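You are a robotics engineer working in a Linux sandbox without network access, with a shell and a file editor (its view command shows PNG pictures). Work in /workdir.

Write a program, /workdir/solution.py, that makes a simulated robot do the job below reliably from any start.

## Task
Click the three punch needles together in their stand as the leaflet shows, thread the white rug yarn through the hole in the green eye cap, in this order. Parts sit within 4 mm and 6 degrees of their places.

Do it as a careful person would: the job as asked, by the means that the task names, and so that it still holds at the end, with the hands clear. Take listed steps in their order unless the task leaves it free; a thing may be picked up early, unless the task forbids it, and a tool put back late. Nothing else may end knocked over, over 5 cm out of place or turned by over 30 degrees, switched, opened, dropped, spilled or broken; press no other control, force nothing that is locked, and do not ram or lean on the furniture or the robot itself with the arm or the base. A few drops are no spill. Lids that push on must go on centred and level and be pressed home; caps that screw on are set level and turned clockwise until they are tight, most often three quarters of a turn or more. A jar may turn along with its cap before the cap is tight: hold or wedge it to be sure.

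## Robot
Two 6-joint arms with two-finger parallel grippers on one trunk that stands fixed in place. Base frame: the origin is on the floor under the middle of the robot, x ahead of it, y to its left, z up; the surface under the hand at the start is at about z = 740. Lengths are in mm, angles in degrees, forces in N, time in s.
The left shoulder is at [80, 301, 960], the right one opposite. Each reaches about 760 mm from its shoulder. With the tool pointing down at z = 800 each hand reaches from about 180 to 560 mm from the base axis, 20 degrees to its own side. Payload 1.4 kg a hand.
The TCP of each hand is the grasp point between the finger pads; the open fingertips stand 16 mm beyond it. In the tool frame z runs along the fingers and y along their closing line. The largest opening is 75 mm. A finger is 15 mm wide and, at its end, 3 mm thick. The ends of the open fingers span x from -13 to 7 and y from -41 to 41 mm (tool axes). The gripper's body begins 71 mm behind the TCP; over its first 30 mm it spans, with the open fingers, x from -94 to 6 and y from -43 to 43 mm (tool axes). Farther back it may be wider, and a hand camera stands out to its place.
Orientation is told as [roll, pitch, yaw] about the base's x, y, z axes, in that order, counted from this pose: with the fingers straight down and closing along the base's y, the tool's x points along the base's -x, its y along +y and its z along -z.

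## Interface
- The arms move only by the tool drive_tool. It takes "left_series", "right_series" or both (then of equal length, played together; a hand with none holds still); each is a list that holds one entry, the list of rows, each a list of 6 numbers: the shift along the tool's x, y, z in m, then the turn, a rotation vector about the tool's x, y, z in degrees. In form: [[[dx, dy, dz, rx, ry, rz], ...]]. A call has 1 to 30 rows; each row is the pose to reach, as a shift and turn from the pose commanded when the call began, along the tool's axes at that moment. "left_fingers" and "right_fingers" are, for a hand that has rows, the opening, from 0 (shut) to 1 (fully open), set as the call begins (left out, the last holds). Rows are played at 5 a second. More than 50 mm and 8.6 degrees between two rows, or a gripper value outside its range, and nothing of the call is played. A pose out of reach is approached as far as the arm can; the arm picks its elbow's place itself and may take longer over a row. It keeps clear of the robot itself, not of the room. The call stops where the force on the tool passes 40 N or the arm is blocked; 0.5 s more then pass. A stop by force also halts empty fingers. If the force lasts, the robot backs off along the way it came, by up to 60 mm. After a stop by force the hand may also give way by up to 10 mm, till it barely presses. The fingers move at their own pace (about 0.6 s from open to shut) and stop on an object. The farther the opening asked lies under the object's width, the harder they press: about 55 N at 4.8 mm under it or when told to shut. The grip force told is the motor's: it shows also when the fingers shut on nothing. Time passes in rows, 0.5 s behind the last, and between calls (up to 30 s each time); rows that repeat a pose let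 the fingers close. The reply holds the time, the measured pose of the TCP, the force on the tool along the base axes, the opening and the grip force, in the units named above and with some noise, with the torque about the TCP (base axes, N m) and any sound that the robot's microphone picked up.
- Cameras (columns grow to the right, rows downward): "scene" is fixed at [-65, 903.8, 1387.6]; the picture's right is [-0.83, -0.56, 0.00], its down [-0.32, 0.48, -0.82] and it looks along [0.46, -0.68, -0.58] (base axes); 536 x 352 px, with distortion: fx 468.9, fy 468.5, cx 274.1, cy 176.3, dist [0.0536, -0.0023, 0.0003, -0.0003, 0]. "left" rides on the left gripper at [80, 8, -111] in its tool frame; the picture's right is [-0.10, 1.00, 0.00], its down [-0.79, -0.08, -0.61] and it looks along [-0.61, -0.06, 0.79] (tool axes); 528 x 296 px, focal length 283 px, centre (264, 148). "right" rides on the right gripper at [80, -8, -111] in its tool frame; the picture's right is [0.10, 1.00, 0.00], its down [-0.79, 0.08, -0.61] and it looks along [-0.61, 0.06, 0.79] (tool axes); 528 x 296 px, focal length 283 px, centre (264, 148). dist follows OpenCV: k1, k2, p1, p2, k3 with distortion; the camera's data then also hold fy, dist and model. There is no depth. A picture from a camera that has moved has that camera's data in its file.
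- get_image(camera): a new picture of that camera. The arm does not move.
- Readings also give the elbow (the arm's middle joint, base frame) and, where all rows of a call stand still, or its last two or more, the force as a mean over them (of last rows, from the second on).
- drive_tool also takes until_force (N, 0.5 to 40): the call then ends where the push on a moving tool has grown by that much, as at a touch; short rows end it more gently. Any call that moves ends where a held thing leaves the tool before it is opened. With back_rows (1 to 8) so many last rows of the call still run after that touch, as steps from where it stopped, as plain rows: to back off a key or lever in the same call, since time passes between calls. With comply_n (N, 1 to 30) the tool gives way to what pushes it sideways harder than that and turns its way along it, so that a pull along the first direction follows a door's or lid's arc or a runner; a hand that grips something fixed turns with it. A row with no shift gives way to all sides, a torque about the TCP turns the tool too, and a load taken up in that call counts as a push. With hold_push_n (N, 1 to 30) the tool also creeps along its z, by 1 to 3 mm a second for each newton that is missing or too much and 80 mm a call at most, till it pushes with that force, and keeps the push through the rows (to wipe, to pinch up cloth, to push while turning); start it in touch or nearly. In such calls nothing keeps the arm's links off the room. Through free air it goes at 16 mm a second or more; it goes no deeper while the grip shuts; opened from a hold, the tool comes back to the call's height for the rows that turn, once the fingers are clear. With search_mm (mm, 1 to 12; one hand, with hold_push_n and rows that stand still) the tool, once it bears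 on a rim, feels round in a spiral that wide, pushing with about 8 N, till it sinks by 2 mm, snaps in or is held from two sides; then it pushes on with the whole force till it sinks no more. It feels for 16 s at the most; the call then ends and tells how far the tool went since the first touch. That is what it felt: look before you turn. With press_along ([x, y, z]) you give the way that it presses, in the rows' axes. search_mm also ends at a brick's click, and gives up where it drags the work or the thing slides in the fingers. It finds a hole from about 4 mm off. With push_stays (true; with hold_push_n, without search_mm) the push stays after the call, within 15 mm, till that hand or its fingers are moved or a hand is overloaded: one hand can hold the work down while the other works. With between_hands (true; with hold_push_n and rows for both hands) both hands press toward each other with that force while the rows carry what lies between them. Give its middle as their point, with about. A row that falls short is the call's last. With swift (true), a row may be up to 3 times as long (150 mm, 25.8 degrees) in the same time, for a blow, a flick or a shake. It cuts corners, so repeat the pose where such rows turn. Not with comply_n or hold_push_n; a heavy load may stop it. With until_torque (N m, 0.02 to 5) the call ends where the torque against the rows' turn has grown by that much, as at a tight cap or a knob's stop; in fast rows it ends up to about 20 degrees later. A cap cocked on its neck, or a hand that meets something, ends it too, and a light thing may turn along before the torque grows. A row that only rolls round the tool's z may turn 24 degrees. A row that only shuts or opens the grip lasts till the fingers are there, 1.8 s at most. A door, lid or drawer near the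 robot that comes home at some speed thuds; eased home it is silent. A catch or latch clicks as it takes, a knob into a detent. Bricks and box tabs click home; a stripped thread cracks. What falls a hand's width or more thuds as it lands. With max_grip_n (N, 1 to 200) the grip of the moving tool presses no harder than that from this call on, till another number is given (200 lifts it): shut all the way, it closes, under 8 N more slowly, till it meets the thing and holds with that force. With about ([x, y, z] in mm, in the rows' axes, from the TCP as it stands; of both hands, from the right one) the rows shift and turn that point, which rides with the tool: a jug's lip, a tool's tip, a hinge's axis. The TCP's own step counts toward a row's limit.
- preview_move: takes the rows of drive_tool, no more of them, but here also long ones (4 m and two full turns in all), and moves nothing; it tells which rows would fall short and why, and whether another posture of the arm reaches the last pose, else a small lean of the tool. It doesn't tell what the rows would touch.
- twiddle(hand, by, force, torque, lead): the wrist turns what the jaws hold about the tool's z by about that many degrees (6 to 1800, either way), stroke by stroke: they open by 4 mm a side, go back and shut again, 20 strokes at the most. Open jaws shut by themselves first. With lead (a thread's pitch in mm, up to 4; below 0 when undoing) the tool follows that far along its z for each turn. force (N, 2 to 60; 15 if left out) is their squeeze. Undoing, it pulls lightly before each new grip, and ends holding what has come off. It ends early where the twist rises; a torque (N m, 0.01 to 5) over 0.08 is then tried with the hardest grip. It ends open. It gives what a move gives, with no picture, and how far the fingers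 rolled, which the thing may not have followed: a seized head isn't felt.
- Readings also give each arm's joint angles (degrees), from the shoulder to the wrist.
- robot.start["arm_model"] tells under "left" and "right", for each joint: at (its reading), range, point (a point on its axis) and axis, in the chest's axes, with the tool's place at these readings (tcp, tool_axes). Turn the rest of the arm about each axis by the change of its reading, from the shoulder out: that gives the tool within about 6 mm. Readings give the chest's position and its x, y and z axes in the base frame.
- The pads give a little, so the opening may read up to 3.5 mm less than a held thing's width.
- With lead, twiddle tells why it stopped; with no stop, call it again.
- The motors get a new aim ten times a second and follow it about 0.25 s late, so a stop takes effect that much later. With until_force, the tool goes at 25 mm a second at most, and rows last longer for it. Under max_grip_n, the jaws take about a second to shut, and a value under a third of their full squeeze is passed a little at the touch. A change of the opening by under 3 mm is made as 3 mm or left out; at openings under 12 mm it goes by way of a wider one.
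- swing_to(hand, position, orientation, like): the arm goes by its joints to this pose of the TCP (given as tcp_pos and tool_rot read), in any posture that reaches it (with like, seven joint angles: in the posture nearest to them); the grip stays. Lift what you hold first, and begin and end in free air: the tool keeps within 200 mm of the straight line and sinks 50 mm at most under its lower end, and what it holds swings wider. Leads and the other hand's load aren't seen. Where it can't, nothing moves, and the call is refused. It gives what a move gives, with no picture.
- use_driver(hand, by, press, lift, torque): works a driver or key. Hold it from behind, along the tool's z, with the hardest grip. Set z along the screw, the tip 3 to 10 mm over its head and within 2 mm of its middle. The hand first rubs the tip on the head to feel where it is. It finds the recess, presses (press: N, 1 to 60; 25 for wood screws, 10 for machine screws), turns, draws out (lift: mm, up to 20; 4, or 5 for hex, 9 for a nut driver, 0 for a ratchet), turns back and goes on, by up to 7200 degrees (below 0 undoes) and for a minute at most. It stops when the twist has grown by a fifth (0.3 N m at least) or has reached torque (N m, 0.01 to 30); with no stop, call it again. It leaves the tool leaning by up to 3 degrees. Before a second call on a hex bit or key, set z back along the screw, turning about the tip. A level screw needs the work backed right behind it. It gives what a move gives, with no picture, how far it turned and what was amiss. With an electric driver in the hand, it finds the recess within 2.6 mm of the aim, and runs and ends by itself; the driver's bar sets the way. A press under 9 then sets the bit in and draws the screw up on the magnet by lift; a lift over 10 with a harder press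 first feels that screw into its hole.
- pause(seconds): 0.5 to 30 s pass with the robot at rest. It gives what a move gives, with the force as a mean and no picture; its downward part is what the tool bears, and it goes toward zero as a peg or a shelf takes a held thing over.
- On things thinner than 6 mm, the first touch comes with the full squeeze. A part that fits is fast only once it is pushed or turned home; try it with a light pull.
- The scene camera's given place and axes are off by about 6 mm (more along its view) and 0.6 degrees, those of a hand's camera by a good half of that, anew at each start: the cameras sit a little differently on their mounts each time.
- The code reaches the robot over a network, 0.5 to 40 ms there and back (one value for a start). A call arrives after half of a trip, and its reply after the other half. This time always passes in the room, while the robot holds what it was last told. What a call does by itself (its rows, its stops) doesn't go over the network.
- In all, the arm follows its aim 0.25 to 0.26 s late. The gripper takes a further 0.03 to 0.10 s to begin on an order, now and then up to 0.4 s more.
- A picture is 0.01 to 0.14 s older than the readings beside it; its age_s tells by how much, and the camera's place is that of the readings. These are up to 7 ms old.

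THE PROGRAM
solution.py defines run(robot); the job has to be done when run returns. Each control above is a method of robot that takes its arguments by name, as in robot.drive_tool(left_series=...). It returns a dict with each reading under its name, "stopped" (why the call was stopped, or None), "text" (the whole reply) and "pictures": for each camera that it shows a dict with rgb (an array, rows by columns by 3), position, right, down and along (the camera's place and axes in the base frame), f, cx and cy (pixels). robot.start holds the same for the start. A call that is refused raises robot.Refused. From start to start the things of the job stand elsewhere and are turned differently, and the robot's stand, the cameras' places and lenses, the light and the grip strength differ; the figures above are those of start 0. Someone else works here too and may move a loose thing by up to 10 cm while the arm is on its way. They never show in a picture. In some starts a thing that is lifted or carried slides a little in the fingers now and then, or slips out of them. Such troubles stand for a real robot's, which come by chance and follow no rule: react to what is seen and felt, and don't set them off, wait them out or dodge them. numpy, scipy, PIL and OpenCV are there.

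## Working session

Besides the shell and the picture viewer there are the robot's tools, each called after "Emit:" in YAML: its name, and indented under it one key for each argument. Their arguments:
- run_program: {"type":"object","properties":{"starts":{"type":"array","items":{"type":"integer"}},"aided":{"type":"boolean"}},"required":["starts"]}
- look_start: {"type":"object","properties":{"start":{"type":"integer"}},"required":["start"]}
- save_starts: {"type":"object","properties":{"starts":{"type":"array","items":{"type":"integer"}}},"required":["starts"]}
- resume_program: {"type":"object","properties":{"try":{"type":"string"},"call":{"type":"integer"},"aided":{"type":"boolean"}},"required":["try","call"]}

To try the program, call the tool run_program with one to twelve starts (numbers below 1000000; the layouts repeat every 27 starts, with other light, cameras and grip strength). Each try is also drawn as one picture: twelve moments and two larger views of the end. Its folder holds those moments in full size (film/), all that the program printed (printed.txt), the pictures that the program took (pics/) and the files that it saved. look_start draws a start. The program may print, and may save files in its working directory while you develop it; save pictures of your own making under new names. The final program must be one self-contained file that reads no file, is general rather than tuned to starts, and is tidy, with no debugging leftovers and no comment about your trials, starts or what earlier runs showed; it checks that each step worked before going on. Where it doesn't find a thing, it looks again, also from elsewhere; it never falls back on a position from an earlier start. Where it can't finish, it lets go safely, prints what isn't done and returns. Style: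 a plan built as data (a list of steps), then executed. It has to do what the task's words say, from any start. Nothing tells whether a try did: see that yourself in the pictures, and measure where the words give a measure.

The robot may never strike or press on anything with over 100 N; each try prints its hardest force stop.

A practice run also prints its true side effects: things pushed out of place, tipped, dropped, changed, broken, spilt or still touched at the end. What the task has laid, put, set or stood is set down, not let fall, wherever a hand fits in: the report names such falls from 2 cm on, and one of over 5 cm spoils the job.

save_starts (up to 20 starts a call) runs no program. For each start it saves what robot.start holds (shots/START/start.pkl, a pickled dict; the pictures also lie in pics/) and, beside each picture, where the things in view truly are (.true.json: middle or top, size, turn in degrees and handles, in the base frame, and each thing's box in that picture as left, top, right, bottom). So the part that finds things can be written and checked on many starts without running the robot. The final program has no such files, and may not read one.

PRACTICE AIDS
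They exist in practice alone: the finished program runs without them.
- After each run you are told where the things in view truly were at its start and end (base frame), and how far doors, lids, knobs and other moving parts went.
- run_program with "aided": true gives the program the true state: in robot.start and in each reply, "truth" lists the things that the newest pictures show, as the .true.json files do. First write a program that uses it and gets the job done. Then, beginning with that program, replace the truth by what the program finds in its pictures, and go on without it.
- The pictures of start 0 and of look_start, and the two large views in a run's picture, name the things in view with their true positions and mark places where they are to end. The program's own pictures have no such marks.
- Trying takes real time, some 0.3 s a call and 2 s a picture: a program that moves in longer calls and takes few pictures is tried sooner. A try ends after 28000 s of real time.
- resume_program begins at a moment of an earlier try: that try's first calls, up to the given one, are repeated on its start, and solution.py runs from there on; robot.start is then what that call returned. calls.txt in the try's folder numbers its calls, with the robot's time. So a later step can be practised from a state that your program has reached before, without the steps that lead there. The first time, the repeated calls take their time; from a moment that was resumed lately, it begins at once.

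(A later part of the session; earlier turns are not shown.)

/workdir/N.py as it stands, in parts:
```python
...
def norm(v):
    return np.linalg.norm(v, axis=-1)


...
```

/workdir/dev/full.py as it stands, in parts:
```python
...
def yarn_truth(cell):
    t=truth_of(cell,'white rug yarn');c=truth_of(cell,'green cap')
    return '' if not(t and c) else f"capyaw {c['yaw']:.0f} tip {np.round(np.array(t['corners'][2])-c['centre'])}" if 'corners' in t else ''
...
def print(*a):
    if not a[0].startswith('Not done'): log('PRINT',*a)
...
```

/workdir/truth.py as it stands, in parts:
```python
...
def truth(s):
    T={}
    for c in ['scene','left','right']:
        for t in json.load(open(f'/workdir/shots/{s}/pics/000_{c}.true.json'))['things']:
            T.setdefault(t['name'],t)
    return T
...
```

```bash
cd /workdir; cat src/p9* src/pa*
```

```text
# ---------------------------------------------------------------- choosing how to take a part

FINGER_TIP = np.array([[5.6, 0, 15], [-8.1, 0, 15]])
CLEAR, HOVER = 22.0, 50.0  # so far up the fingers are off a lying part, and so far they wait over it
ROLLS = np.arange(0.0, 360, 10)
SHOVE, RUN_UP = 36.0, 12.0  # how far the point block may be pushed, and from how far the fingers set out to it


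@dataclass
class Grip:
    """How a kind of part is held."""
    width: float
    opening: float
    pad: tuple  # where its axis crosses the finger pads, in the tool frame
    middle: float  # the place on its axis that is held
    floor: float  # the fingertips stay above this place on its axis
    depth: float  # and reach at most so far past the axis when it lies on the table
    pitches: tuple  # angles between the fingers and its downward axis
    ahead: float = 0.0  # leaning fingers reach so much farther past its axis
    skew: float = 0.0  # degrees by which the fingers stand askew to it as it lies
    liking: float = 1.0
    spare: bool = False  # it serves only to move a lying part to a better place


PAD = (-1.3, 0, 10)
GRIPS = {"point": Grip(15.5, 34, (-1.3, 0, 10.5), 0, -5, 6.1, both_ways(0, 15, 30, 45, 50, 55, 60, 65, 75, 90)),
         "handle": Grip(19.6, 44, (-1.5, 0, 8), 1.5, -30, 9, both_ways(0, 30, 52, 60, 70, 80, 90)),
         "cap": Grip(24, 44, PAD, 0, -4.4, 20, both_ways(0, 10, 20, 30, 40, 50), ahead=3)}
PRESS_GRIPS = {"handle": Grip(23, 44, (-1.3, 0, 9), 35, 15, 20, both_ways(0, 10, 20, 30)),
               "cap": Grip(24, 44, PAD, 0, -4.4, 20, both_ways(0, 10, 20, 30))}
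SPARE_GRIPS = {
    kind: sorted((Grip(width, (width + 8) / math.cos(math.radians(skew)) + abs(skew) / 3.3, PAD, middle, -99, depth,
                       both_ways(43, 49, 56, 65, 77, 90, 103, 115, 124, 131, 137),
                       skew=skew, liking=liking * min(1, depth / 6) / (1 + abs(skew) / 40), spare=True)
                  for (width, middle, liking), depth, skew in itertools.product(places, depths, both_ways(0, 15, 30, 45))),
                 key=lambda grip: -grip.liking)
    for kind, places, depths in (("point", [(15.5, 0, 0.5), (3, -21, 0.4)], (6, 4, 3)),
                                 ("handle", [(19.6, 1.5, 0.5), (17, -17, 0.45), (17, 20, 0.45)], (8, 5, 3.3)), ("cap", [], ()))}
SEATED = {"point": 7, "handle": 52, "cap": 44.5}  # height of a part's origin over that of what it sits on


def hold_for(grip, pitch):
    """A part's pose in the tool frame when it is held at a pitch."""
    R = about(1, 180 + pitch)
    corners, past = FINGER_TIP - grip.pad, R[:, 0] * np.sign(R[2, 0])
    along = max(grip.middle, grip.floor - (corners @ R[:, 2]).min())
    back = max(0, (corners @ past).max() - grip.depth) * (abs(pitch) > 42) - grip.ahead * min(1, abs(pitch) / 30)
    return pose(R, grip.pad - along * R[:, 2] + back * past)


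def as_gripped(place, grip, roll):
    """The place that a part takes up in fingers that stand at a roll round it."""
    pivot = at(*carry(place, grip.middle * UP))
    return rolled(rolled(pivot, grip.skew) @ inverse(pivot) @ place, roll)


def support_of(name):
    part = PARTS[name]
    return {"point": "stand", "handle": f"{part.colour} point", "cap": f"{part.colour} handle"}[part.kind]


def seat_on_support(name):
    part = PARTS[name]
    return at(*(HOLES[part.colour] if part.kind == "point" else (0, 0)), SEATED[part.kind])


def seat_of(cell, name):
    """Where a part belongs, going by what is in place already."""
    support = support_of(name)
    placed = support == "stand" or support in cell.known() and cell.parent(support) == support_of(support)
    return (cell.place(support) if placed else seat_of(cell, support)) @ seat_on_support(name)


def ease(cell, hand, stations, opening, loose, firm=()):
    """From 0 (impossible) to 1, how easily a tool passes through each series of poses (station, series, 4, 4).

    It may come close to the firm shapes, whose places are well known, and keeps farther off the loose ones.
    """
    if not stations.size:
        return np.zeros(0)
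    q = cell.arms[hand].joints_for(stations)
    score = np.clip(joint_room(q).min(0) / 16 - 0.1, 0, 1) * (np.abs(np.diff(q, axis=0)).max((0, 2)) < 30)
    for bump in cell.arms[hand].bumps:
        offsets = offset_of(bump, stations)
        score /= 1 + 9 * ((norm(offsets[..., :3]) < 35) & (norm(offsets[..., 3:]) < 22)).any(0)
    balls = gripper_balls(hand, opening)
    wanted = np.concatenate([np.clip(2.4 - 0.08 * balls[:, 2], 1.2, 10), np.full(12, 20)])
    for postures in q:
        if (live := score > 0).any():
            rooms = cell.rooms(hand, postures[live], firm, balls, 21) / wanted
            score[live] = np.minimum(score[live], 1.4 * rooms.min(-1) - 0.4)
        if (live := score > 0).any():
            rooms = clearance(*cell.arm_balls(hand, postures[live], balls), loose, 26) / (wanted + 5)
            score[live] = np.minimum(score[live], rooms.min(-1) + 0.1)
    return np.maximum(score, 0)


def raised(tools, height):
    """Tool poses on the way up from others, which begins square to the closing line of the fingers."""
    jaws = rot(tools)[..., 1]
    return shifted(tools, min(height, CLEAR) * unit(UP - jaws * jaws[..., 2:]) + max(height - CLEAR, 0) * UP)


def from_above(tools):
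    return np.array([raised(tools, height) for height in (0, CLEAR, HOVER)])


@dataclass
class Grasp:
    hand: str
    grip: Grip
    pitch: float
    roll: float  # of the hand round the part's axis
    score: float


def seat_options(cell, hand, name, hold):
    """The ease of seating a held part at each roll."""
    tools = rolled(seat_of(cell, name), ROLLS) @ inverse(hold)
    return ease(cell, hand, from_above(tools), GRIPS[PARTS[name].kind].opening,
                cell.shapes([name, "stand"]), [cell.shape("stand")])


def pick_options(cell, hand, name, places, hold, opening, lean=30):
    """The ease of taking a part from each of some places, or of laying it there, with the jaws less than lean off level."""
    tools = places @ inverse(hold)
    scores = np.clip(1 - np.abs(tools[:, 2, 1]) / math.sin(math.radians(lean)), 0, 1)
    scores[scores > 0] *= ease(cell, hand, from_above(tools[scores > 0]), opening, cell.shapes([name]))
    return scores


def seat_table(cell, name):
    """For each hand and pitch, the ease of seating a part that was taken at each roll."""
    grip, table = GRIPS[PARTS[name].kind], {}
    for hand, pitch in itertools.product(HANDS, grip.pitches):
        scores = seat_options(cell, hand, name, hold_for(grip, pitch))
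        scores = np.minimum(scores, ndimage.uniform_filter1d(scores, 3, mode="wrap"))
        table[hand, pitch] = np.maximum(scores, np.roll(scores, len(ROLLS) // 2) if PARTS[name].kind == "cap" else scores.max())
    return table


def pick_grasps(cell, name):
    """The grasps by which a part can be taken from where it is, the easiest first."""
    kind, place, grasps = PARTS[name].kind, cell.place(name), []
    usual = [GRIPS[kind], replace(GRIPS[kind], opening=GRIPS[kind].width + 7, liking=0.4)]
    for grip in usual + (SPARE_GRIPS[kind] if abs(place[2, 2]) < 0.5 else []):
        if grip.spare and any(grasp.score > 0.6 * grip.liking for grasp in grasps):
            break
        rolls = np.arange(0.0, 360, 5) if grip.spare else ROLLS
        holds = np.array([hold_for(grip, pitch) for pitch in grip.pitches]).repeat(len(rolls), 0)
        pitches, rolls = np.repeat(grip.pitches, len(rolls)), np.tile(rolls, len(grip.pitches))
        for hand in HANDS:
            scores = pick_options(cell, hand, name, as_gripped(place, grip, rolls), holds, grip.opening, 60 if grip.spare else 30)
            scores *= grip.liking * (1 - np.abs(pitches) / 150 * (kind == "cap"))
            grasps += [Grasp(hand, grip, *values) for values in zip(pitches, rolls, scores) if values[-1] > 0]
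    return sorted(grasps, key=lambda grasp: -grasp.score)


def best_score(grasps):
    return grasps[0].score if grasps else 0


def both(first, second):
    """The ease of doing two things."""
    return np.minimum(first, second) + 0.2 * first * second


def best_direct(grasps, table):
    """The grasp that serves best both to pick a part up and to seat it."""
    def seating(grasp):
        return 0 if grasp.grip.spare else table[grasp.hand, grasp.pitch][round(grasp.roll / 10)]

    return max((replace(grasp, score=both(grasp.score, seating(grasp))) for grasp in grasps), key=lambda grasp: grasp.score)


def free_spots(cell, count, room, skip=()):
    """Random spots on the table, among the things of the job, with so much room round them."""
    low, high = cell.span
    spots = np.column_stack([cell.rng.uniform(low[:2], high[:2], (count, 2)), np.full(count, TABLE + 8)])
    return spots[clearance(spots, 0, cell.shapes(skip), room + 1) > room]


def relay_places(cell, name, table):
    """Free places on the table from which a part could be taken and seated, and how easily."""
    part, grip, places, scores = PARTS[name], GRIPS[PARTS[name].kind], [], []
    for hand in HANDS:
        pitches = [pitch for pitch in grip.pitches if (abs(pitch) >= 45) != (part.kind == "cap")]
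        for pitch in sorted(pitches, key=lambda pitch: -table[hand, pitch].max())[:4]:
            spots = free_spots(cell, 900, 20 - part.stages[0, 0], [name])
            if cell.yarn is not None:
                spots = spots[norm(spots[:, None] - cell.yarn[::3]).min(-1) > 55]
            rolls = cell.rng.choice(ROLLS if part.kind == "cap" else [90, 270], len(spots))
            places.append(lying(part, spots, cell.rng.uniform(0, 360, len(spots))))
            scores.append(both(pick_options(cell, hand, name, rolled(places[-1], rolls), hold_for(grip, pitch), grip.opening),
                               table[hand, pitch][np.round(rolls / 10).astype(int)]))
    return np.concatenate(places), np.concatenate(scores)


def plan_laying(cell, hand, name, hold, roll, places, scores):
    """The score and the pose of the best of some rated places for laying a part down that is held so."""
    best = np.argsort(-scores)[:400]
    rolls = np.array([roll, roll + 180] if PARTS[name].kind == "cap" else [90, 270])
    places = rolled(places[best, None], rolls).reshape(-1, 4, 4)
    scores = both(np.repeat(scores[best], 2) + 0.02, pick_options(cell, hand, name, places, hold, GRIPS[PARTS[name].kind].opening))
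    scores /= 1 + norm(pos(places) - pos(cell.place(name))) / 2500
    return scores.max(), places[scores.argmax()]


def plan_relay(cell, name, grasps, rated):
    """The best grasp for moving a part to one of some rated places, and that place."""
    offers, tried = [], set()
    for grasp in grasps:
        if (sort := (grasp.hand, grasp.pitch // 25, grasp.roll // 90)) not in tried and len(tried) < 10:
            tried.add(sort)
            score, place = plan_laying(cell, grasp.hand, name, hold_for(grasp.grip, grasp.pitch), grasp.roll, *rated)
            offers.append((replace(grasp, score=both(grasp.score, score)), place))
    return max(offers, key=lambda offer: offer[0].score)


def plan_shove(cell, hand, way, moved):
    """The ease of pushing the point block along one of its axes with shut fingers, and the pose in which they meet it."""
    block, count = cell.furniture["point block"][0], 3000
    face = (pos(block.place) - way * (np.abs(way @ rot(block.place)) @ block.size) / 2) * [1, 1, 0] + TABLE * UP
    attitudes = frame_along(cell.rng.normal(size=(count, 3)) * [0.7, 0.7, 0] - UP) @ about(2, cell.rng.uniform(0, 360, count))
    balls = carry(pose(attitudes, np.zeros(3)), gripper_balls(hand, 0)[:, :3])
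    heights = balls[..., 2] - balls[..., 2].min(-1, keepdims=True) + 9
    first = np.arange(count), np.argmax(balls @ way - 999 * (heights > block.size[2] + 5), -1)
    tools = pose(attitudes, face + heights[first][:, None] * UP - balls[first])
    scores = ease(cell, hand, from_above(shifted(tools, -RUN_UP * way)), 0, cell.shapes()) * np.clip(2 - heights[first] / 25, 0.3, 1)
    with cell.supposing([moved], "point block"):
        scores = np.minimum(scores, ease(cell, hand, from_above(shifted(tools, (SHOVE - RUN_UP) * way)), 0, cell.shapes()))
    return scores.max(), tools[scores.argmax()]


def plan_press(cell, name):
    """The grasp from above in which pressing down bends an arm least."""
    grip, place, grasps = PRESS_GRIPS[PARTS[name].kind], cell.place(name), []
    for hand, pitch in itertools.product(HANDS, grip.pitches):
        tools = rolled(place, ROLLS) @ inverse(hold_for(grip, pitch))
        scores = ease(cell, hand, from_above(tools), grip.opening, cell.shapes([name, "stand"]), [cell.shape("stand")])
        for roll, score, tool in zip(ROLLS[scores > 0], scores[scores > 0], tools[scores > 0]):
            bend = np.abs(jacobian(hand, cell.arms[hand].joints_for(tool))[2] / STIFFNESS)
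            grasps.append(Grasp(hand, grip, pitch, roll, score / (1 + 5 * norm(bend)) / (1 + abs(pitch) / 60)))
    if not grasps:
        raise Trouble(f"no hand can get over the {name}")
    return max(grasps, key=lambda grasp: grasp.score * cell.rng.uniform(0.9, 1))
# ---------------------------------------------------------------- taking, seating and clicking a part

PRESS_FORCES = (5, 9, 12, 15, 17, 19, 21, 24, 27, 30, 30)
EASY_ENOUGH = 0.22
SLIDING = (3.5, 0.1, 3.5, 0.3, 9, 0)  # mm and degrees by which a part may shift in the fingers


def read_eye(cell, name, hands=HANDS):
    """Look at a cap from above and turn its frame along the hole of its eye."""
    target = carry(cell.place(name), EYE_CENTRE * UP)
    picture = cell.view(target, (0, 40), hands, lambda sights: 1 / (1 + (angle_between(sights, -UP) / 12) ** 2))
    if name not in picture.found:
        return False
    cell.belief.roll(name, eye_roll(picture, cell.place(name), PARTS[name].colour))
    return True


def seen_in_place(cell, name):
    """Whether a part shows where it is believed to be, from any of a few sides."""
    target, rate = carry(cell.place(name), cell.thing(name).middles().mean(0)), lambda sights: 1
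    slants = (0, 45) if cell.parent(name) is None else (0, 30) if PARTS[name].kind == "point" else (48, 70)
    for _ in range(4):
        picture = cell.view(target, slants, rate=rate)
        if name in picture.found:
            return True
        rate = from_elsewhere(picture, target)
    return False


def check_place(cell, name):
    """Make sure by sight that a part is where it should be, and else give up its place."""
    if not seen_in_place(cell, name):
        cell.check_stand(2 if cell.parent(name) else math.inf)
        cell.forget(name)
        raise Trouble(f"the {name} is not where it should be")


def close_on(cell, name, grasp):
    """Come down round a part, looking at it on the way, and shut the fingers on it."""
    hand, arm, grip, hold = grasp.hand, cell.arms[grasp.hand], grasp.grip, hold_for(grasp.grip, grasp.pitch)

    def target(height):
        return raised(as_gripped(cell.place(name), grip, grasp.roll) @ inverse(hold), height)

    for checked in (False, True):
        cell.park(OTHER[hand])
        arm.set_fingers(grip.opening)
        cell.go(hand, arm.joints_for(target(HOVER)))
        missed = name in cell.look(hand).missed
        if checked or not (cell.stand_misses if cell.parent(name) else missed):
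            break
        check_place(cell, name)
    arm.slide(*[target(CLEAR)] * grip.spare, target(10))
    cell.look(hand)
    arm.slide(target(1), free=False)
    arm.settle(target(-1.5 * grip.spare), grip.pad, 1.0, give=3.5 + 1.5 * grip.spare)
    arm.grip = grip
    arm.set_fingers(0)
    arm.hold_still(2)
    if not max(grip.width - 3.5, 1) < arm.gap < grip.width + 1.5 + abs(grip.skew) / 3:
        arm.bumps.append(arm.tool)
        raise Trouble(f"the fingers did not shut on the {name}")


def let_go(cell, hand, opening):
    """Open a hand and lift it clear."""
    arm = cell.arms[hand]
    arm.set_fingers(opening)
    arm.slide(*from_above(arm.tool)[1:])


def check_hold(cell, name):
    """Make sure that a part is still in the fingers."""
    arm = cell.arms[cell.parent(name)]
    if arm.gap < arm.grip.width / 3:
        cell.forget(name)
        raise Trouble(f"the {name} slipped out of the fingers")
    cell.belief.loosen(name, (0.25, 0.02, 0.25, 0.05, 0.7, 0))


def pick(cell, name, grasp):
    arm = cell.arms[grasp.hand]
    close_on(cell, name, grasp)
    hold = inverse(arm.tool) @ as_gripped(cell.place(name), grasp.grip, grasp.roll)
    hold = pose(about(1, math.degrees(math.atan2(hold[0, 2], hold[2, 2]))), pos(hold) * [1, 0, 1])
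    cell.belief.put(name, hold, (1, 0.4, 1, 0.7, 3, 0.01), grasp.hand)
    cell.clicked.discard(name)
    arm.slide(shifted(arm.tool, HOVER * UP))
    check_hold(cell, name)
    cell.look(grasp.hand, new_hold=True)


def sink(arm, target, point, down_to):
    """Lower a point of the tool in short steps to a height over its target; gives the height that it got to."""
    for _ in range(14):
        height = -arm.miss(target(0), point)[2]
        if height < down_to or arm.force[2] > 7:
            break
        arm.creep(target(max(height - 2.5, down_to - 1.2)), point, rows=3)
    return height


def lay_down(cell, name, place):
    """Set a held part down on the table."""
    hand, part = cell.parent(name), PARTS[name]
    arm = cell.arms[hand]

    def target(height):
        return shifted(place @ inverse(cell.belief.relative(name)), height * UP)

    cell.go(hand, arm.joints_for(target(HOVER)))
    check_hold(cell, name)
    cell.look(hand)
    arm.slide(target(6))
    sink(arm, target, arm.grip.pad, 1.8)
    cell.belief.put(name, *resting(part, place))
    let_go(cell, hand, arm.grip.opening)


def bring_watcher(cell, hand, spot, lowered):
    """Have the other hand's camera look at a spot from the side, clear of a hand on its way down; gives the cameras."""
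    arm = cell.arms[hand]
    own = pos(arm.tool @ cell.belief.mounts[hand])
    keep_off = cell.arm_shapes(hand) + arm_shapes(hand, arm.joints_for(lowered), lowered, arm.grip.opening) + [Rod(own, spot, 0)]

    def rate(sights):
        return (0.3 + norm(np.cross(sights, unit(spot - own))) ** 2) * np.minimum(0.4 - sights[:, 2], 1)

    return [OTHER[hand], hand] if cell.bring_camera(spot, (35, 80), (OTHER[hand],), rate, keep_off) else [hand]


def seat(cell, name, roll):
    """Lower a held part onto what it belongs on, watched by the other hand's camera, and let go of it."""
    hand, part, support = cell.parent(name), PARTS[name], support_of(name)
    arm, watcher = cell.arms[hand], OTHER[hand]
    scores = seat_options(cell, hand, name, cell.belief.relative(name))
    scores = ndimage.uniform_filter1d(scores, 3, mode="wrap") * (scores > 0)
    roll = ROLLS[np.argmax(scores * (ROLLS % 180 == roll % 180) if part.kind == "cap" else scores)]
    enter, aim, enough = {"point": (NEEDLE[part.colour], 7, 14), "handle": (10, 2.2, 3.7), "cap": (7, 2.2, 3.7)}[part.kind]

    def target(height):
        return shifted(rolled(seat_of(cell, name), roll) @ inverse(cell.belief.relative(name)), height * UP)

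    def mouth():
        return carry(cell.belief.relative(name), [0, 0, part.stages[0, 0]])

    cell.go(hand, arm.joints_for(target(enter + 25)))
    for attempt in range(3):
        check_hold(cell, name)
        cell.look(hand)
        arm.slide(target(enter + 12))
        eyes = bring_watcher(cell, hand, carry(arm.tool, mouth()) - 6 * UP, target(0))
        pictures = [cell.look(eye) for eye in eyes]
        if attempt or not any(name in picture.found for picture in pictures[:1 if name in pictures[0].missed else 2]):
            cell.belief.loosen(name, SLIDING)
            if not any([name in cell.look(eye, new_hold=True).found for eye in eyes]):
                raise Trouble(f"the {name} does not sit in the fingers as it did")
        cell.check_stand()
        for _ in range(2):
            arm.settle(target(enter + 4), mouth(), 0.8)
            check_hold(cell, name)
            for eye in eyes:
                cell.look(eye)
        arm.settle(target(enter + 3), mouth(), 1.0)
        if part.kind == "point":
            arm.slide(target(enter - 7), free=False, pace=4)
            if -arm.miss(target(enter - 7), mouth())[2] < 4:
                arm.slide(target(8), free=False, pace=6)
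        if sink(arm, target, mouth(), aim) < enough:
            break
        arm.slide(target(enter + 15))
    else:
        raise Trouble(f"the {name} does not go on")
    check_hold(cell, name)
    arm.set_fingers(GRIPS[part.kind].opening)
    cell.belief.put(name, seat_on_support(name), (0.5, 0.5, 0.1 if part.kind == "point" else 1, 0.8, 0.8, 0.01), support)
    cell.park(watcher)
    arm.slide(shifted(arm.tool, HOVER * UP))


def make_handy(cell, name, colours):
    """Move a part to a better place while that is possible, if the needles of some colours would bar the way to it."""
    feet = [carry(cell.place("stand"), [*HOLES[colour], 0]) for colour in colours]
    needles = [Rod(foot, foot + 110 * UP, 14) for foot in feet]
    for _ in range(2):
        if name not in cell.known():
            locate(cell, name)
        with cell.supposing(needles):
            later = best_score(pick_grasps(cell, name))
        grasps = pick_grasps(cell, name) if later < EASY_ENOUGH else []
        if not grasps or grasps[0].score < 1.5 * later:
            return
        locate(cell, name)
        grasps, table = pick_grasps(cell, name), seat_table(cell, name)
        with cell.supposing(needles):
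            rated = relay_places(cell, name, table)
        if grasps and (relay := plan_relay(cell, name, grasps, rated))[0].score > later:
            pick(cell, name, relay[0])
            lay_down(cell, name, relay[1])


def found_on_seat(cell, name):
    """Whether a part sits where it belongs; one that was lost from sight near there is looked for again."""
    seat_spot = pos(seat_of(cell, name))
    if name not in cell.known() and norm(cell.last_seen.get(name, np.zeros(3)) - seat_spot) < 60:
        cell.belief.put(name, seat_on_support(name), (1.5, 1.5, 3, 3, 3, 0.01), support_of(name))
        if not seen_in_place(cell, name):
            cell.forget(name)
    return cell.is_seated(name)


def check_support(cell, name):
    """Make sure that what a part belongs on is still in its place."""
    if support_of(name) in PARTS and not found_on_seat(cell, name):
        check_place(cell, support_of(name))


def shove_block(cell, name, grasps):
    """Push the point block a little aside, once, if that makes a part beside it much easier to take; tells whether it did."""
    block, spot, present, offers = cell.furniture["point block"][0], pos(cell.place(name)), best_score(grasps), []
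    if cell.shoved or present > 0.15 or block.distance(spot) > 140 or spot[2] > TABLE + 30:
        return False
    corners = np.array(list(itertools.product(np.linspace(-0.5, 0.5, 25), np.linspace(-0.5, 0.5, 7), [-0.3]))) * block.size
    for way in np.vstack([rot(block.place).T[:2], -rot(block.place).T[:2]]):
        moved = Box(shifted(block.place, SHOVE * way), block.size)
        spots = carry(moved.place, corners)
        if clearance(spots[block.distance(spots) > 4], 0, cell.shapes(["point block"])).min() > 0:
            with cell.supposing([moved], "point block"):
                later = best_score(pick_grasps(cell, name))
            offers += [(*plan_shove(cell, hand, way, moved), later, hand, way, moved) for hand in HANDS if later > 2 * present]
    offers = [offer for offer in offers if offer[0] > 0.05]
    if not offers:
        return False
    _, tool, _, hand, way, moved = max(offers, key=lambda offer: both(2 * offer[0], offer[2]))
    arm = cell.arms[hand]
    cell.park(OTHER[hand])
    arm.set_fingers(0)
    cell.go(hand, arm.joints_for(raised(shifted(tool, -RUN_UP * way), HOVER)))
    cell.look(hand)
    arm.slide(*from_above(shifted(tool, -RUN_UP * way))[1::-1])
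    cell.shoved, cell.furniture["point block"] = True, [moved]
    arm.slide(shifted(tool, SHOVE * way), free=False, pace=4)
    arm.slide(*from_above(shifted(tool, (SHOVE - RUN_UP) * way)))
    return True


def take_to_seat(cell, name):
    """Take a part, if need be by way of a better place on the table, and seat it."""
    for relays_left in (2, 1, 0):
        locate(cell, name)
        if PARTS[name].kind == "cap":
            read_eye(cell, name)
        grasps, table = pick_grasps(cell, name), seat_table(cell, name)
        if shove_block(cell, name, grasps):
            locate(cell, name)
            grasps = pick_grasps(cell, name)
        if not grasps:
            raise Trouble(f"no hand can get at the {name}")
        grasp = best_direct(grasps, table)
        if grasp.score > EASY_ENOUGH or not relays_left:
            break
        carrier, place = plan_relay(cell, name, grasps, relay_places(cell, name, table))
        if carrier.score < 1.5 * grasp.score:
            break
        pick(cell, name, carrier)
        lay_down(cell, name, place)
    if grasp.score <= 0:
        raise Trouble(f"no hand can both take and seat the {name}")
    pick(cell, name, grasp)
    seat(cell, name, grasp.roll)


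def set_in_place(cell, name):
    if not found_on_seat(cell, name):
        take_to_seat(cell, name)
    check_place(cell, name)


def click(cell, name):
    """Press a part home until it is heard to snap in."""
    if name in cell.clicked:
        return
    grasp, grip = plan_press(cell, name), PRESS_GRIPS[PARTS[name].kind]
    arm = cell.arms[grasp.hand]
    close_on(cell, name, grasp)
    rest, goal, snaps = arm.aim.copy(), arm.tool, arm.snaps
    for force in PRESS_FORCES:
        arm.lean(force, goal, grip.pad)
        if arm.snaps > snaps:
            cell.clicked.add(name)
            break
    arm.send(np.linspace(arm.aim, rest, 6)[1:])
    let_go(cell, grasp.hand, grip.opening)
    cell.belief.put(name, seat_on_support(name), (0.2, 0.2, 0.2, 0.3, 0.3, 0.01), support_of(name))
    if name not in cell.clicked:
        check_place(cell, name)
        raise Trouble(f"the {name} did not click")


def eye_error(cell, name):
    """By how many degrees a cap's eye is turned from standing across the stand, as the middle one of three looks."""
    errors = []
    for _ in range(5):
        if len(errors) < 3 and read_eye(cell, name):
            errors.append(bearing(rot(cell.place(name))[:, 0]) - bearing(rot(cell.place("stand"))[:, 0]))
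    if not errors:
        check_place(cell, name)
        raise Trouble(f"the eye of the {name} cannot be made out")
    cell.belief.put(name, seat_on_support(name), (0.2, 0.2, 0.2, 0.3, 0.3, 0.01), support_of(name))
    return wrap(errors[0] + np.median(wrap(np.subtract(errors, errors[0]), 180)), 180)


def square_eye(cell, name):
    """Turn a needle by its cap until the eye stands as the leaflet shows it."""
    grip = PRESS_GRIPS["cap"]
    for allowed in (2.2, 2.2, 2.4, 2.6, 2.8, 3, 3.2, 3.5):
        error = eye_error(cell, name)
        if abs(error) < allowed:
            return
        grasp = plan_press(cell, name)
        arm = cell.arms[grasp.hand]
        close_on(cell, name, grasp)
        pivot = at(*carry(arm.tool, grip.pad))
        turns = np.linspace(0, -np.clip(error, -20, 20), 2 + int(min(abs(error), 20) / 5))[1:]
        for goal in rolled(pivot, turns) @ inverse(pivot) @ arm.tool:
            arm.creep(goal, grip.pad, rows=4)
        let_go(cell, grasp.hand, grip.opening)
    raise Trouble(f"the eye of the {name} does not come square")
```

```bash
cd /workdir; cat dev/ck.py dev/trace.py dev/ymont.py; head -30 dev/t_pinches.py; grep -h "through [0-9]" runs/038_start*/log.txt | cut -c1-150 | head -70
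```

```text
from looks import *
import glob,plot,os
def ck(d,n=None):
    fs=sorted(glob.glob(f'/workdir/runs/{d}/ck_*.pkl'));f=fs[0] if n is None else [x for x in fs if int(x[-8:-4])<=n][-1]
    return Un(open(f,'rb')).load()[1]
def plan_image(cell,pics,s=None):
    for p in pics: cell.situate(p)
    tot=w=0
    for p in pics:
        im,k=in_plan(p,p.rgb,TABLE+5);k=k**3;tot=tot+im*k[...,None];w=w+k[...,None]
    im=cv2.resize((tot/(w+1e-9)).clip(0,255).astype(np.uint8)[...,::-1],None,fx=1.5,fy=1.5)
    px=lambda P:np.round(((np.asarray(P)[...,:2]-PLAN_CORNER)/PLAN_STEP+.5)*1.5).astype(np.int32)
    for n,shapes in list(cell.furniture.items())+[('stand',[cell.shape('stand')])]:
        for b in shapes:
            if isinstance(b,Box): cv2.polylines(im,[cv2.convexHull(px(carry(b.place,np.array(list(itertools.product((-.5,.5),repeat=3)))*b.size)))],True,{'leaflet':(255,0,0),'skein':(0,0,255),'point block':(0,160,0),'handle rest':(255,0,255)}.get(n,(0,255,255)),1)
    for n in cell.known():
        if n in PARTS: cv2.circle(im,tuple(px(pos(cell.place(n)))),9,(0,0,0),1)
    if cell.yarn is not None: cv2.polylines(im,[px(cell.yarn)],False,(0,0,255),1);cv2.circle(im,tuple(px(cell.yarn[0])),4,(255,0,0),1)
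    im=np.ascontiguousarray(np.rot90(im[:,::1][::-1],1)[:, :])
    if s is not None: cv2.putText(im,str(s),(5,20),0,.7,(0,0,255),2)
    return im
def draw_boxes(cell,p,names=None,scale=1.5):
    im=cv2.resize(p.rgb.clip(0,255).astype(np.uint8)[...,::-1],None,fx=scale,fy=scale,interpolation=cv2.INTER_CUBIC)
    C=np.array(list(itertools.product((-.5,.5),repeat=3)))
    for n,shapes in cell.furniture.items():
        if names and n not in names: continue
        for b in shapes:
            if not isinstance(b,Box): continue
            for a,c in itertools.combinations(C,2):
                if np.abs(a-c).sum()==1:
                    P=carry(b.place,np.linspace(a,c,80)*b.size);P=P[p.local(P)[:,2]>20]
                    for u in p.project(P): cv2.circle(im,tuple(int(x) for x in np.round(np.clip((u+.5)*scale-.5,-9999,9999))),1,{'leaflet':(255,0,0),'skein':(0,0,255),'point block':(0,160,0),'handle rest':(255,0,255)}.get(n,(0,255,255)),-1)
    return im
def edge_crop(cell,p,n,half=40,scale=4):
    T=cell.belief.place(n,p.postures);o=OTHER[p.camera]
    sh=[THINGS[x].shape(cell.belief.place(x,p.postures)) for x in cell.known() if x!=n]+cell.screens()+arm_shapes(o,p.postures[o],cell.arms[o].tool,cell.arms[o].gap)
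    s=cell.sight(p,n,cell.belief.doubts(p,[n])[n],sh);T=p.place@s.relative;th=cell.thing(n)
    E=th.trace(p,T,2,sh);c=carry(T,th.middles().mean(0));u=np.round(p.project(c)).astype(int);im=crop(p,c,half,scale)
    px=lambda v:tuple(int(x) for x in np.round((v-u+half+.5)*scale-.5))
    own=[] if th.stages is None else [Lathe(T,th.stages+[.4,-.4,-.8])]
    for d in th.drums:
        P=carry(T,d.outline(carry(inverse(T),pos(p.place)))[0]);P=P[p.shows(P,3)];P=P[~hidden_by(sh+own,pos(p.place),P)]
        for v in p.project(P): cv2.circle(im,px(v),1,(0,0,255),-1)
    for v,m in zip(p.project(carry(T,E.points)),E.misses(T)): cv2.circle(im,px(v),1,(0,255,0) if abs(m)<1.1 else (0,255,255),-1)
    cv2.putText(im,f'{s.hits}/{s.looked}',(3,14),0,.5,(255,255,255),1);return im
def truth_of(cell,name):
    for t in getattr(cell.robot,'last',{}).get('truth',[]) or []:
        if t['name']==tname(name): return t
import copy
LOOKS=[None]
def keep_look(cell,B,p,n):
    if LOOKS[0] is None: LOOKS[0]=open('looks.pkl','wb')
    q=copy.copy(p);q.rgb=p.rgb.astype(np.float16);q.maps={};q.found={}
    Pick(LOOKS[0]).dump((SHOT[0]+1,n,B,q,cell.furniture,{h:a.gap for h,a in cell.arms.items()},cell.robot.last.get('truth')));LOOKS[0].flush()
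DEPTH=[0];FOCUS=['']
def traced(fn,show=True):
    def call(*a,**k):
        args=[x for x in a if isinstance(x,(str,Grasp))];cell=a[0]
        if args and args[0] in THINGS: FOCUS[0]=args[0]
        log('  '*DEPTH[0]+f'>{fn.__name__}',*[f'{x.hand} p{x.pitch} r{x.roll:.0f} s{x.score:.2f} w{x.grip.width} o{x.grip.opening:.0f} d{x.grip.depth} k{x.grip.skew}' if isinstance(x,Grasp) else x for x in args],f'[call {cell.robot.n}]');DEPTH[0]+=1
        try: r=fn(*a,**k)
        except Trouble as e: log('  '*DEPTH[0]+'TROUBLE',e);raise
        finally: DEPTH[0]-=1
        if isinstance(r,Grasp): log('  '*DEPTH[0]+' ->',f'{r.hand} p{r.pitch} r{r.roll:.0f} s{r.score:.2f}')
        return r
    return call
def trace_all(names):
    for n in names: globals()[n]=traced(globals()[n])
    look=Cell.look
    def new_look(cell,hand,*a,**k):
        n=FOCUS[0];before=cell.place(n) if n in cell.known() else None
        B=copy.deepcopy(cell.belief);p=look(cell,hand,*a,**k);keep_look(cell,B,p,n);shot(cell,p,n.replace(' ','_'));msg=''
        if before is not None:
            t=truth_of(cell,n);ts=truth_of(cell,'stand')
            if ts: GAUGE[0]=centre_of('stand',cell.place('stand'))-ts['centre']
            P=cell.place(n);s=p.found.get(n)
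            msg=f"{n}: {'%d/%d'%(s.hits,s.looked) if s else '-'} moved {norm(pos(P)-pos(before)):.1f}"
            if t: msg+=f" err {np.round(centre_of(n,P)-GAUGE[0]-t['centre'],1)} tilt {angle_between(P[:3,2],UP):.0f}/{t['tilt']} yaw {t['yaw']:.0f} z {t['centre'][2]:.0f}"
        log('  '*DEPTH[0]+f'look {SHOT[0]} {hand[0]} found {len(p.found)} missed {p.missed}',msg);return p
    Cell.look=new_look
    lean=Arm.lean
    def new_lean(arm,force,goal,point):
        try: lean(arm,force,goal,point)
        finally: log('  '*DEPTH[0]+f'lean {force} f',arm.force.round(1),'is',(-arm.miss(goal,point)).round(1),'lead',(arm.aim-arm.motor).round(1),'snaps',arm.snaps)
    Arm.lean=new_lean
    creep=Arm.creep
    def new_creep(arm,goal,point=(0,0,0),*a,**k):
        q=arm.q;creep(arm,goal,point,*a,**k)
        if VERBOSE[0]: log('  '*DEPTH[0]+'creep',(-arm.miss(goal,point)).round(1),'f',arm.force.round(1),'dq',(arm.q-q).round(1))
    Arm.creep=new_creep
    fingers=Arm.set_fingers
    def new_fingers(arm,opening,**k):
        fingers(arm,opening,**k);log('  '*DEPTH[0]+f'fingers {arm.hand[0]} {opening} -> {arm.gap} f',arm.force.round(1))
    Arm.set_fingers=new_fingers
GAUGE=[np.zeros(3)];VERBOSE=[False]
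import sys,glob,cv2,numpy as np
d=sys.argv[1];ks=[int(x) for x in sys.argv[2:]]
ims=[]
for f in sorted(glob.glob(f'/workdir/runs/{d}/y[0-9]*.jpg')):
    k=int(f.split('/')[-1][1:4])
    if ks and k not in ks: continue
    im=cv2.imread(f);cv2.putText(im,str(k),(3,18),0,.6,(0,0,255),2);ims.append(im)
W=max(1620,max(i.shape[1] for i in ims));rows=[];row=[]
for im in ims:
    if sum(i.shape[1]+6 for i in row)+im.shape[1]>W: rows.append(row);row=[]
    row.append(im)
rows.append(row)
out=np.zeros((276*len(rows),W+30,3),np.uint8)
for r,row in enumerate(rows):
    x=0
    for im in row: out[276*r:276*r+270,x:x+im.shape[1]]=im;x+=im.shape[1]+6
cv2.imwrite('/workdir/v/m.png',out)
from hlib import *
def done_cell(s):
    c=pickle.load(open(f'/workdir/v/cell_{s}.pkl','rb'))
    for a in c.arms.values(): a.motor=PARK.copy();a.belief=c.belief;a.gap=0
    for n in PARTS: c.belief.put(n,seat_on_support(n),(.1,)*6,support_of(n))
    return c
def one(s):
    c=done_cell(s);out=f'{s:2d} end {c.yarn[0,:2].round()} dir {bearing(c.yarn[0]-point_along(c.yarn,45)):.0f} eye {pos(eye_of(c))[:2].round()}'
    for h in HANDS:
        f=plan_feed(c,h,STRAIGHT_END);out+=f' | {h[0]} feed {f[0]:.2f}'
        for lim in ([10,13,12],[25,20,19],[40,32,19]):
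            p=plan_pinch(c,h,38,1,np.array(lim));out+=f' {p.score:.2f}'
        out+=str(p.angles.round()) if p.score else ''
    return out
if __name__=='__main__':
    from multiprocessing import Pool
    print('\n'.join(Pool(2).map(one,sorted(int(f[16:-4]) for f in glob.glob('/workdir/v/cell_*.pkl')),1)))
     through 220 [(12, [-6.0, -1.0, 7.0]), (70, [39.0, -16.0, -54.0])] capyaw 170 tip [-8.  0. 13.]
     through 226 None capyaw 106 tip [ -63.  -31. -105.]
     through 229 [(44, [12.0, 2.0, -16.0]), (62, [51.0, 7.0, -32.0])] capyaw 106 tip [ -63.  -31. -105.]
     through 262 [(10, [0.0, -1.0, 7.0]), (8, [1.0, -6.0, -8.0])] capyaw 173 tip [ -62.  -28. -107.]
     through 266 None capyaw 173 tip [ -62.  -28. -107.]
     through 269 None capyaw 173 tip [ -62.  -28. -107.]
     through 270 None capyaw 173 tip [ -62.  -28. -107.]
     through 274 None capyaw 173 tip [ -62.  -28. -107.]
     through 275 None capyaw 173 tip [ -62.  -28. -107.]
     through 238 [(26, [-17.0, -7.0, 14.0]), (68, [31.0, 12.0, -55.0])] capyaw 178 tip [-17.  -6.  20.]
     through 244 [(32, [-18.0, -0.0, 21.0]), (68, [31.0, -15.0, -51.0])] capyaw 176 tip [-19.   1.  27.]
     through 250 [(32, [-14.0, -1.0, 25.0]), (70, [30.0, 2.0, -60.0])] capyaw 176 tip [-14.   0.  31.]
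     through 256 [(60, [-52.0, 7.0, -20.0]), (70, [28.0, 12.0, -57.0])] capyaw 176 tip [-53.   9. -14.]
     through 269 [(60, [-51.0, 6.0, -19.0]), (70, [28.0, 12.0, -59.0])] capyaw 176 tip [-53.   9. -14.]
     through 265 [(20, [18.0, 4.0, 2.0]), (70, [-25.0, 9.0, -53.0])] capyaw 164 tip [-21.   0.  10.]
     through 271 [(62, [41.0, 7.0, -28.0]), (70, [-37.0, 16.0, -54.0])] capyaw 165 tip [-42.   4. -20.]
     through 289 [(60, [41.0, 9.0, -24.0]), (64, [-34.0, 15.0, -50.0])] capyaw 162 tip [-43.   4. -18.]
     through 266 [(26, [-17.0, 13.0, 5.0]), (70, [40.0, -18.0, -53.0])] capyaw -16 tip [-13.  19.  10.]
     through 272 [(58, [-37.0, 10.0, -34.0]), (70, [27.0, -30.0, -56.0])] capyaw -17 tip [-34.  20. -28.]
     through 285 [(56, [-37.0, 9.0, -31.0]), (70, [30.0, -26.0, -56.0])] capyaw -17 tip [-34.  20. -28.]
     through 289 [(26, [-8.0, -19.0, 7.0]), (68, [1.0, 15.0, -57.0])] capyaw -85 tip [-22.   7.  12.]
     through 295 [(68, [-7.0, -19.0, -52.0]), (70, [20.0, 28.0, -58.0])] capyaw -82 tip [-23.   4. -38.]
     through 313 [(70, [-6.0, -15.0, -56.0]), (70, [19.0, 26.0, -56.0])] capyaw -86 tip [-23.   2. -41.]
     through 238 [(36, [-30.0, -10.0, 2.0]), (70, [38.0, 17.0, -58.0])] capyaw -89 tip [-11.  29.   8.]
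     through 244 [(38, [-34.0, -10.0, -5.0]), (70, [41.0, 16.0, -51.0])] capyaw -89 tip [-10.  32.   1.]
     through 250 [(58, [-39.0, -9.0, -37.0]), (70, [37.0, 16.0, -55.0])] capyaw -89 tip [-11.  28. -15.]
     through 263 [(56, [-39.0, -9.0, -35.0]), (70, [36.0, 16.0, -53.0])] capyaw -89 tip [-11.  28. -15.]
     through 211 [(32, [-12.0, -12.0, 22.0]), (70, [37.0, 32.0, -51.0])] capyaw 89 tip [   8. -150. -150.]
     through 217 [(12, [-0.0, -3.0, 10.0]), (26, [3.0, 0.0, -27.0])] capyaw 89 tip [  14. -177. -155.]
     through 223 None capyaw 167 tip [  14. -177. -155.]
     through 226 None capyaw 167 tip [  14. -177. -155.]
     through 227 None capyaw 167 tip [  14. -177. -155.]
     through 231 None capyaw 167 tip [  14. -177. -155.]
     through 232 None capyaw 167 tip [  14. -177. -155.]
     through 225 [(14, [-6.0, -3.0, 10.0]), (54, [19.0, -1.0, -43.0])] capyaw -165 tip [-5. -6. 16.]
     through 231 None capyaw 172 tip [-7. -5. 15.]
     through 234 None capyaw 172 tip [-7. -5. 15.]
     through 235 None capyaw 172 tip [-7. -5. 15.]
     through 239 None capyaw 172 tip [-7. -5. 15.]
     through 240 None capyaw 172 tip [-7. -5. 15.]
     through 268 [(14, [-5.0, -2.0, 9.0]), (70, [17.0, 2.0, -59.0])] capyaw -161 tip [-5. -4. 15.]
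     through 274 [(38, [-34.0, -4.0, -0.0]), (70, [14.0, -1.0, -65.0])] capyaw -162 tip [-30. -15.   6.]
     through 280 [(36, [-31.0, 9.0, 8.0]), (64, [10.0, -3.0, -56.0])] capyaw -161 tip [-33.  -3.  14.]
     through 286 [(36, [-33.0, 1.0, 8.0]), (70, [14.0, 2.0, -61.0])] capyaw -161 tip [-31. -11.  14.]
     through 292 [(36, [-33.0, 2.0, 7.0]), (70, [12.0, -7.0, -58.0])] capyaw -161 tip [-32. -10.  13.]
     through 298 [(48, [-36.0, 15.0, -25.0]), (70, [25.0, -10.0, -57.0])] capyaw -161 tip [-41.   1. -20.]
     through 311 [(52, [-36.0, 15.0, -24.0]), (70, [26.0, -2.0, -61.0])] capyaw -161 tip [-41.   1. -20.]
     through 250 [(20, [-13.0, 4.0, 8.0]), (70, [41.0, -16.0, -52.0])] capyaw -88 tip [ -25.  -48. -118.]
     through 256 None capyaw -54 tip [ -58.  -89. -154.]
     through 259 None capyaw -54 tip [ -58.  -89. -154.]
     through 260 None capyaw -54 tip [ -58.  -89. -154.]
     through 264 None capyaw -54 tip [ -58.  -89. -154.]
     through 265 None capyaw -54 tip [ -58.  -89. -154.]
     through 329 [(8, [-2.0, 2.0, 6.0]), (20, [-0.0, 11.0, -14.0])] capyaw -54 tip [ -96.  -45. -154.]
     through 335 None capyaw -82 tip [ -87.  -46. -154.]
     through 338 None capyaw -82 tip [ -87.  -46. -154.]
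     through 339 None capyaw -82 tip [ -87.  -46. -154.]
     through 343 None capyaw -82 tip [ -87.  -46. -154.]
     through 344 None capyaw -82 tip [ -87.  -46. -154.]
```

```bash
cd /workdir; cat truth.py; python3 - <<'E'
from truth import *
import numpy as np,glob
for s in range(27):
    try: t=truth(s)
    except Exception as e: print(s,e);continue
    t=t if isinstance(t,dict) else {x['name']:x for x in t}
    if s==0: print(list(t)); print(t['white rug yarn'])
    sk=[v for k,v in t.items() if 'skein' in k][0]; st=[v for k,v in t.items() if 'stand' in k and 'leaf' not in k][0]
    print(s,np.round(sk['centre']),np.round(st['centre']),round(np.linalg.norm(np.subtract(sk['centre'],st['centre'])[:2])))
E
```

```text
import json,pickle,numpy as np
def truth(s):
    T={}
    for c in ['scene','left','right']:
        for t in json.load(open(f'/workdir/shots/{s}/pics/000_{c}.true.json'))['things']:
            T.setdefault(t['name'],t)
    return T
def start(s): return pickle.load(open(f'/workdir/shots/{s}/start.pkl','rb'))
['needle stand', 'red needle point', 'blue needle point', 'green needle point', 'red needle handle', 'red eye cap', 'blue needle handle', 'blue eye cap', 'green needle handle', 'green eye cap', 'white rug yarn', 'point block', 'handle rest', 'needle leaflet', 'rug wool skein']
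{'name': 'white rug yarn', 'centre': [523.0, -133.0, 743.0], 'corners': [[603.0, -63.0, 756.0], [523.0, 10.0, 741.0], [424.0, -241.0, 741.0], [534.0, -262.0, 741.0]], 'top_z': 773.0, 'box': [268, 100, 355, 141]}
0 [ 610. -134.  775.] [514. 172. 763.] 321Traceback (most recent call last):
  File "<stdin>", line 8, in <module>
IndexError: list index out of range
```

```bash
cd /workdir; python3 - <<'E'
from truth import *
import numpy as np,glob
for s in range(27):
    t=truth(s)
    try:
        sk=t['rug wool skein']; st=t['needle stand']
        print(s,np.round(sk['centre']),np.round(st['centre']),round(np.linalg.norm(np.subtract(sk['centre'],st['centre'])[:2])),t['white rug yarn'].get('corners',[0])[0])
    except KeyError as e: print(s,e)
E
cat dev/looks.py | head -40; cat dev/hlib.py
```

```text
0 [ 610. -134.  775.] [514. 172. 763.] 321 [603.0, -63.0, 756.0]
1 'rug wool skein'
2 'rug wool skein'
3 'rug wool skein'
4 [ 702. -175.  775.] [347. 202. 763.] 518 [702.0, -97.0, 764.0]
5 [ 335. -161.  773.] [446. 230. 763.] 406 [530.0, -110.0, 741.0]
6 [ 590. -206.  775.] [446. 130. 763.] 366 [596.0, -128.0, 764.0]
7 'rug wool skein'
8 'rug wool skein'
9 [ 617. -184.  775.] [437. 170. 763.] 397 [570.0, -18.0, 741.0]
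10 [ 620. -369.  776.] [422.  63. 763.] 475 [696.0, -354.0, 767.0]
11 [ 610. -241.  775.] [446. 130. 763.] 406 [610.0, -163.0, 764.0]
12 'rug wool skein'
13 [ 654. -150.  775.] [489. 185. 763.] 373 [656.0, -72.0, 764.0]
14 'rug wool skein'
15 'rug wool skein'
16 'rug wool skein'
17 [ 659. -185.  775.] [496. 130. 763.] 355 [677.0, -112.0, 766.0]
18 [629. -71. 777.] [496. 230. 763.] 329 [665.0, 23.0, 758.0]
19 [648. -67. 775.] [446. 230. 763.] 359 [693.0, -9.0, 772.0]
20 [623. -24. 777.] [398. 307. 763.] 400 [682.0, 21.0, 778.0]
21 'rug wool skein'
22 [ 646. -143.  775.] [469. 236. 763.] 418 [643.0, -64.0, 764.0]
23 [648. -60. 777.] [461. 169. 763.] 296 [713.0, -155.0, 741.0]
24 [ 613. -219.  775.] [437. 133. 763.] 394 [640.0, -148.0, 767.0]
25 'rug wool skein'
26 'rug wool skein'
from load import *
import N
class Un(pickle.Unpickler):
    def persistent_load(self,k): return None if k=='robot' else getattr(N,k[6:])
class FakeArm: pass
def looks(d):
    f=open(f'/workdir/runs/{d}/looks.pkl','rb')
    while True:
        try: k,n,B,p,furn,gaps,T=Un(f).load()
        except EOFError: return
        for h in HANDS:
            if (h,'stretch') not in B.slots: B.renew((h,'stretch'),*ARM_ERRORS['stretch'][::-1])
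        cell=Cell.__new__(Cell);cell.belief=B;cell.furniture=furn;cell.arms={};cell.rng=np.random.default_rng(0)
        for h in HANDS:
            a=FakeArm();a.q=p.postures[h];a.gap=gaps[h];a.tool=B.tool(h,a.q);cell.arms[h]=a
        p.rgb=p.rgb.astype(np.float32);p.after=p.place;cell.situate(p)
        yield k,n,cell,p,{t['name']:t for t in T or []}
def crop(p,point,half=22,scale=5,pts=None,col=(0,255,255)):
    u=np.round(p.project(point)).astype(int);im=cv2.copyMakeBorder(p.rgb.clip(0,255).astype(np.uint8)[...,::-1],200,200,200,200,0)
    im=cv2.resize(im[u[1]+200-half:u[1]+200+half,u[0]+200-half:u[0]+200+half],None,fx=scale,fy=scale,interpolation=cv2.INTER_CUBIC)
    if pts is not None:
        for v in p.project(pts): cv2.circle(im,tuple(int(x) for x in np.round((v-u+half+.5)*scale-.5)),1,col,-1)
    return im
from ck import *
def held_cases(path='/workdir/v/held.pkl'):
    out=[]
    for d,kind,ks,hand,B,furn,arms,pics,tip,l in Un(open(path,'rb')).load():
        c=Cell.__new__(Cell);c.belief=B;c.furniture=furn;c.arms={};c.rng=np.random.default_rng(0);c.yarn_hand=hand;c.pinch=Pinch(hand,38,1,np.zeros(3),1)
        for h,(q,gap) in arms.items():
            a=FakeArm();a.q=q;a.gap=gap;a.tool=B.tool(h,q);c.arms[h]=a
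        out.append(dict(d=d,kind=kind,ks=ks,hand=hand,cell=c,pics=pics,tip=tip,log=l))
    return out
import copy
def pics_of(case):
    ps=[copy.copy(p) for p in case['pics']]
    for p in ps: p.rgb=p.rgb.astype(np.float32);p.maps={}
    if case['kind']=='pinch': ps[0].place=ps[1].place
    return ps
def patch_of(p,im,centre,mm=45,size=200):
    u=np.round(np.clip(p.project(centre),0,p.size)).astype(int);h=int(np.clip(mm*p.f[0]/norm(p.local(centre)),25,130))
    if im.ndim==2: im=np.dstack([im*255]*3)
    im=cv2.copyMakeBorder(im.clip(0,255).astype(np.uint8)[...,::-1],300,300,300,300,0)
    out=cv2.resize(im[u[1]+300-h:u[1]+300+h,u[0]+300-h:u[0]+300+h],(size,size),interpolation=cv2.INTER_CUBIC)
    return out,lambda P:np.round(np.clip((p.project(P)-u+h+.5)*size/(2*h)-.5,-999,999)).astype(int)
def sheet(ims,cols,path='/workdir/v/m.png'):
    ims=list(ims)
    while len(ims)%cols: ims.append(0*ims[0])
    cv2.imwrite(path,np.vstack([np.hstack(ims[i:i+cols]) for i in range(0,len(ims),cols)]))
```

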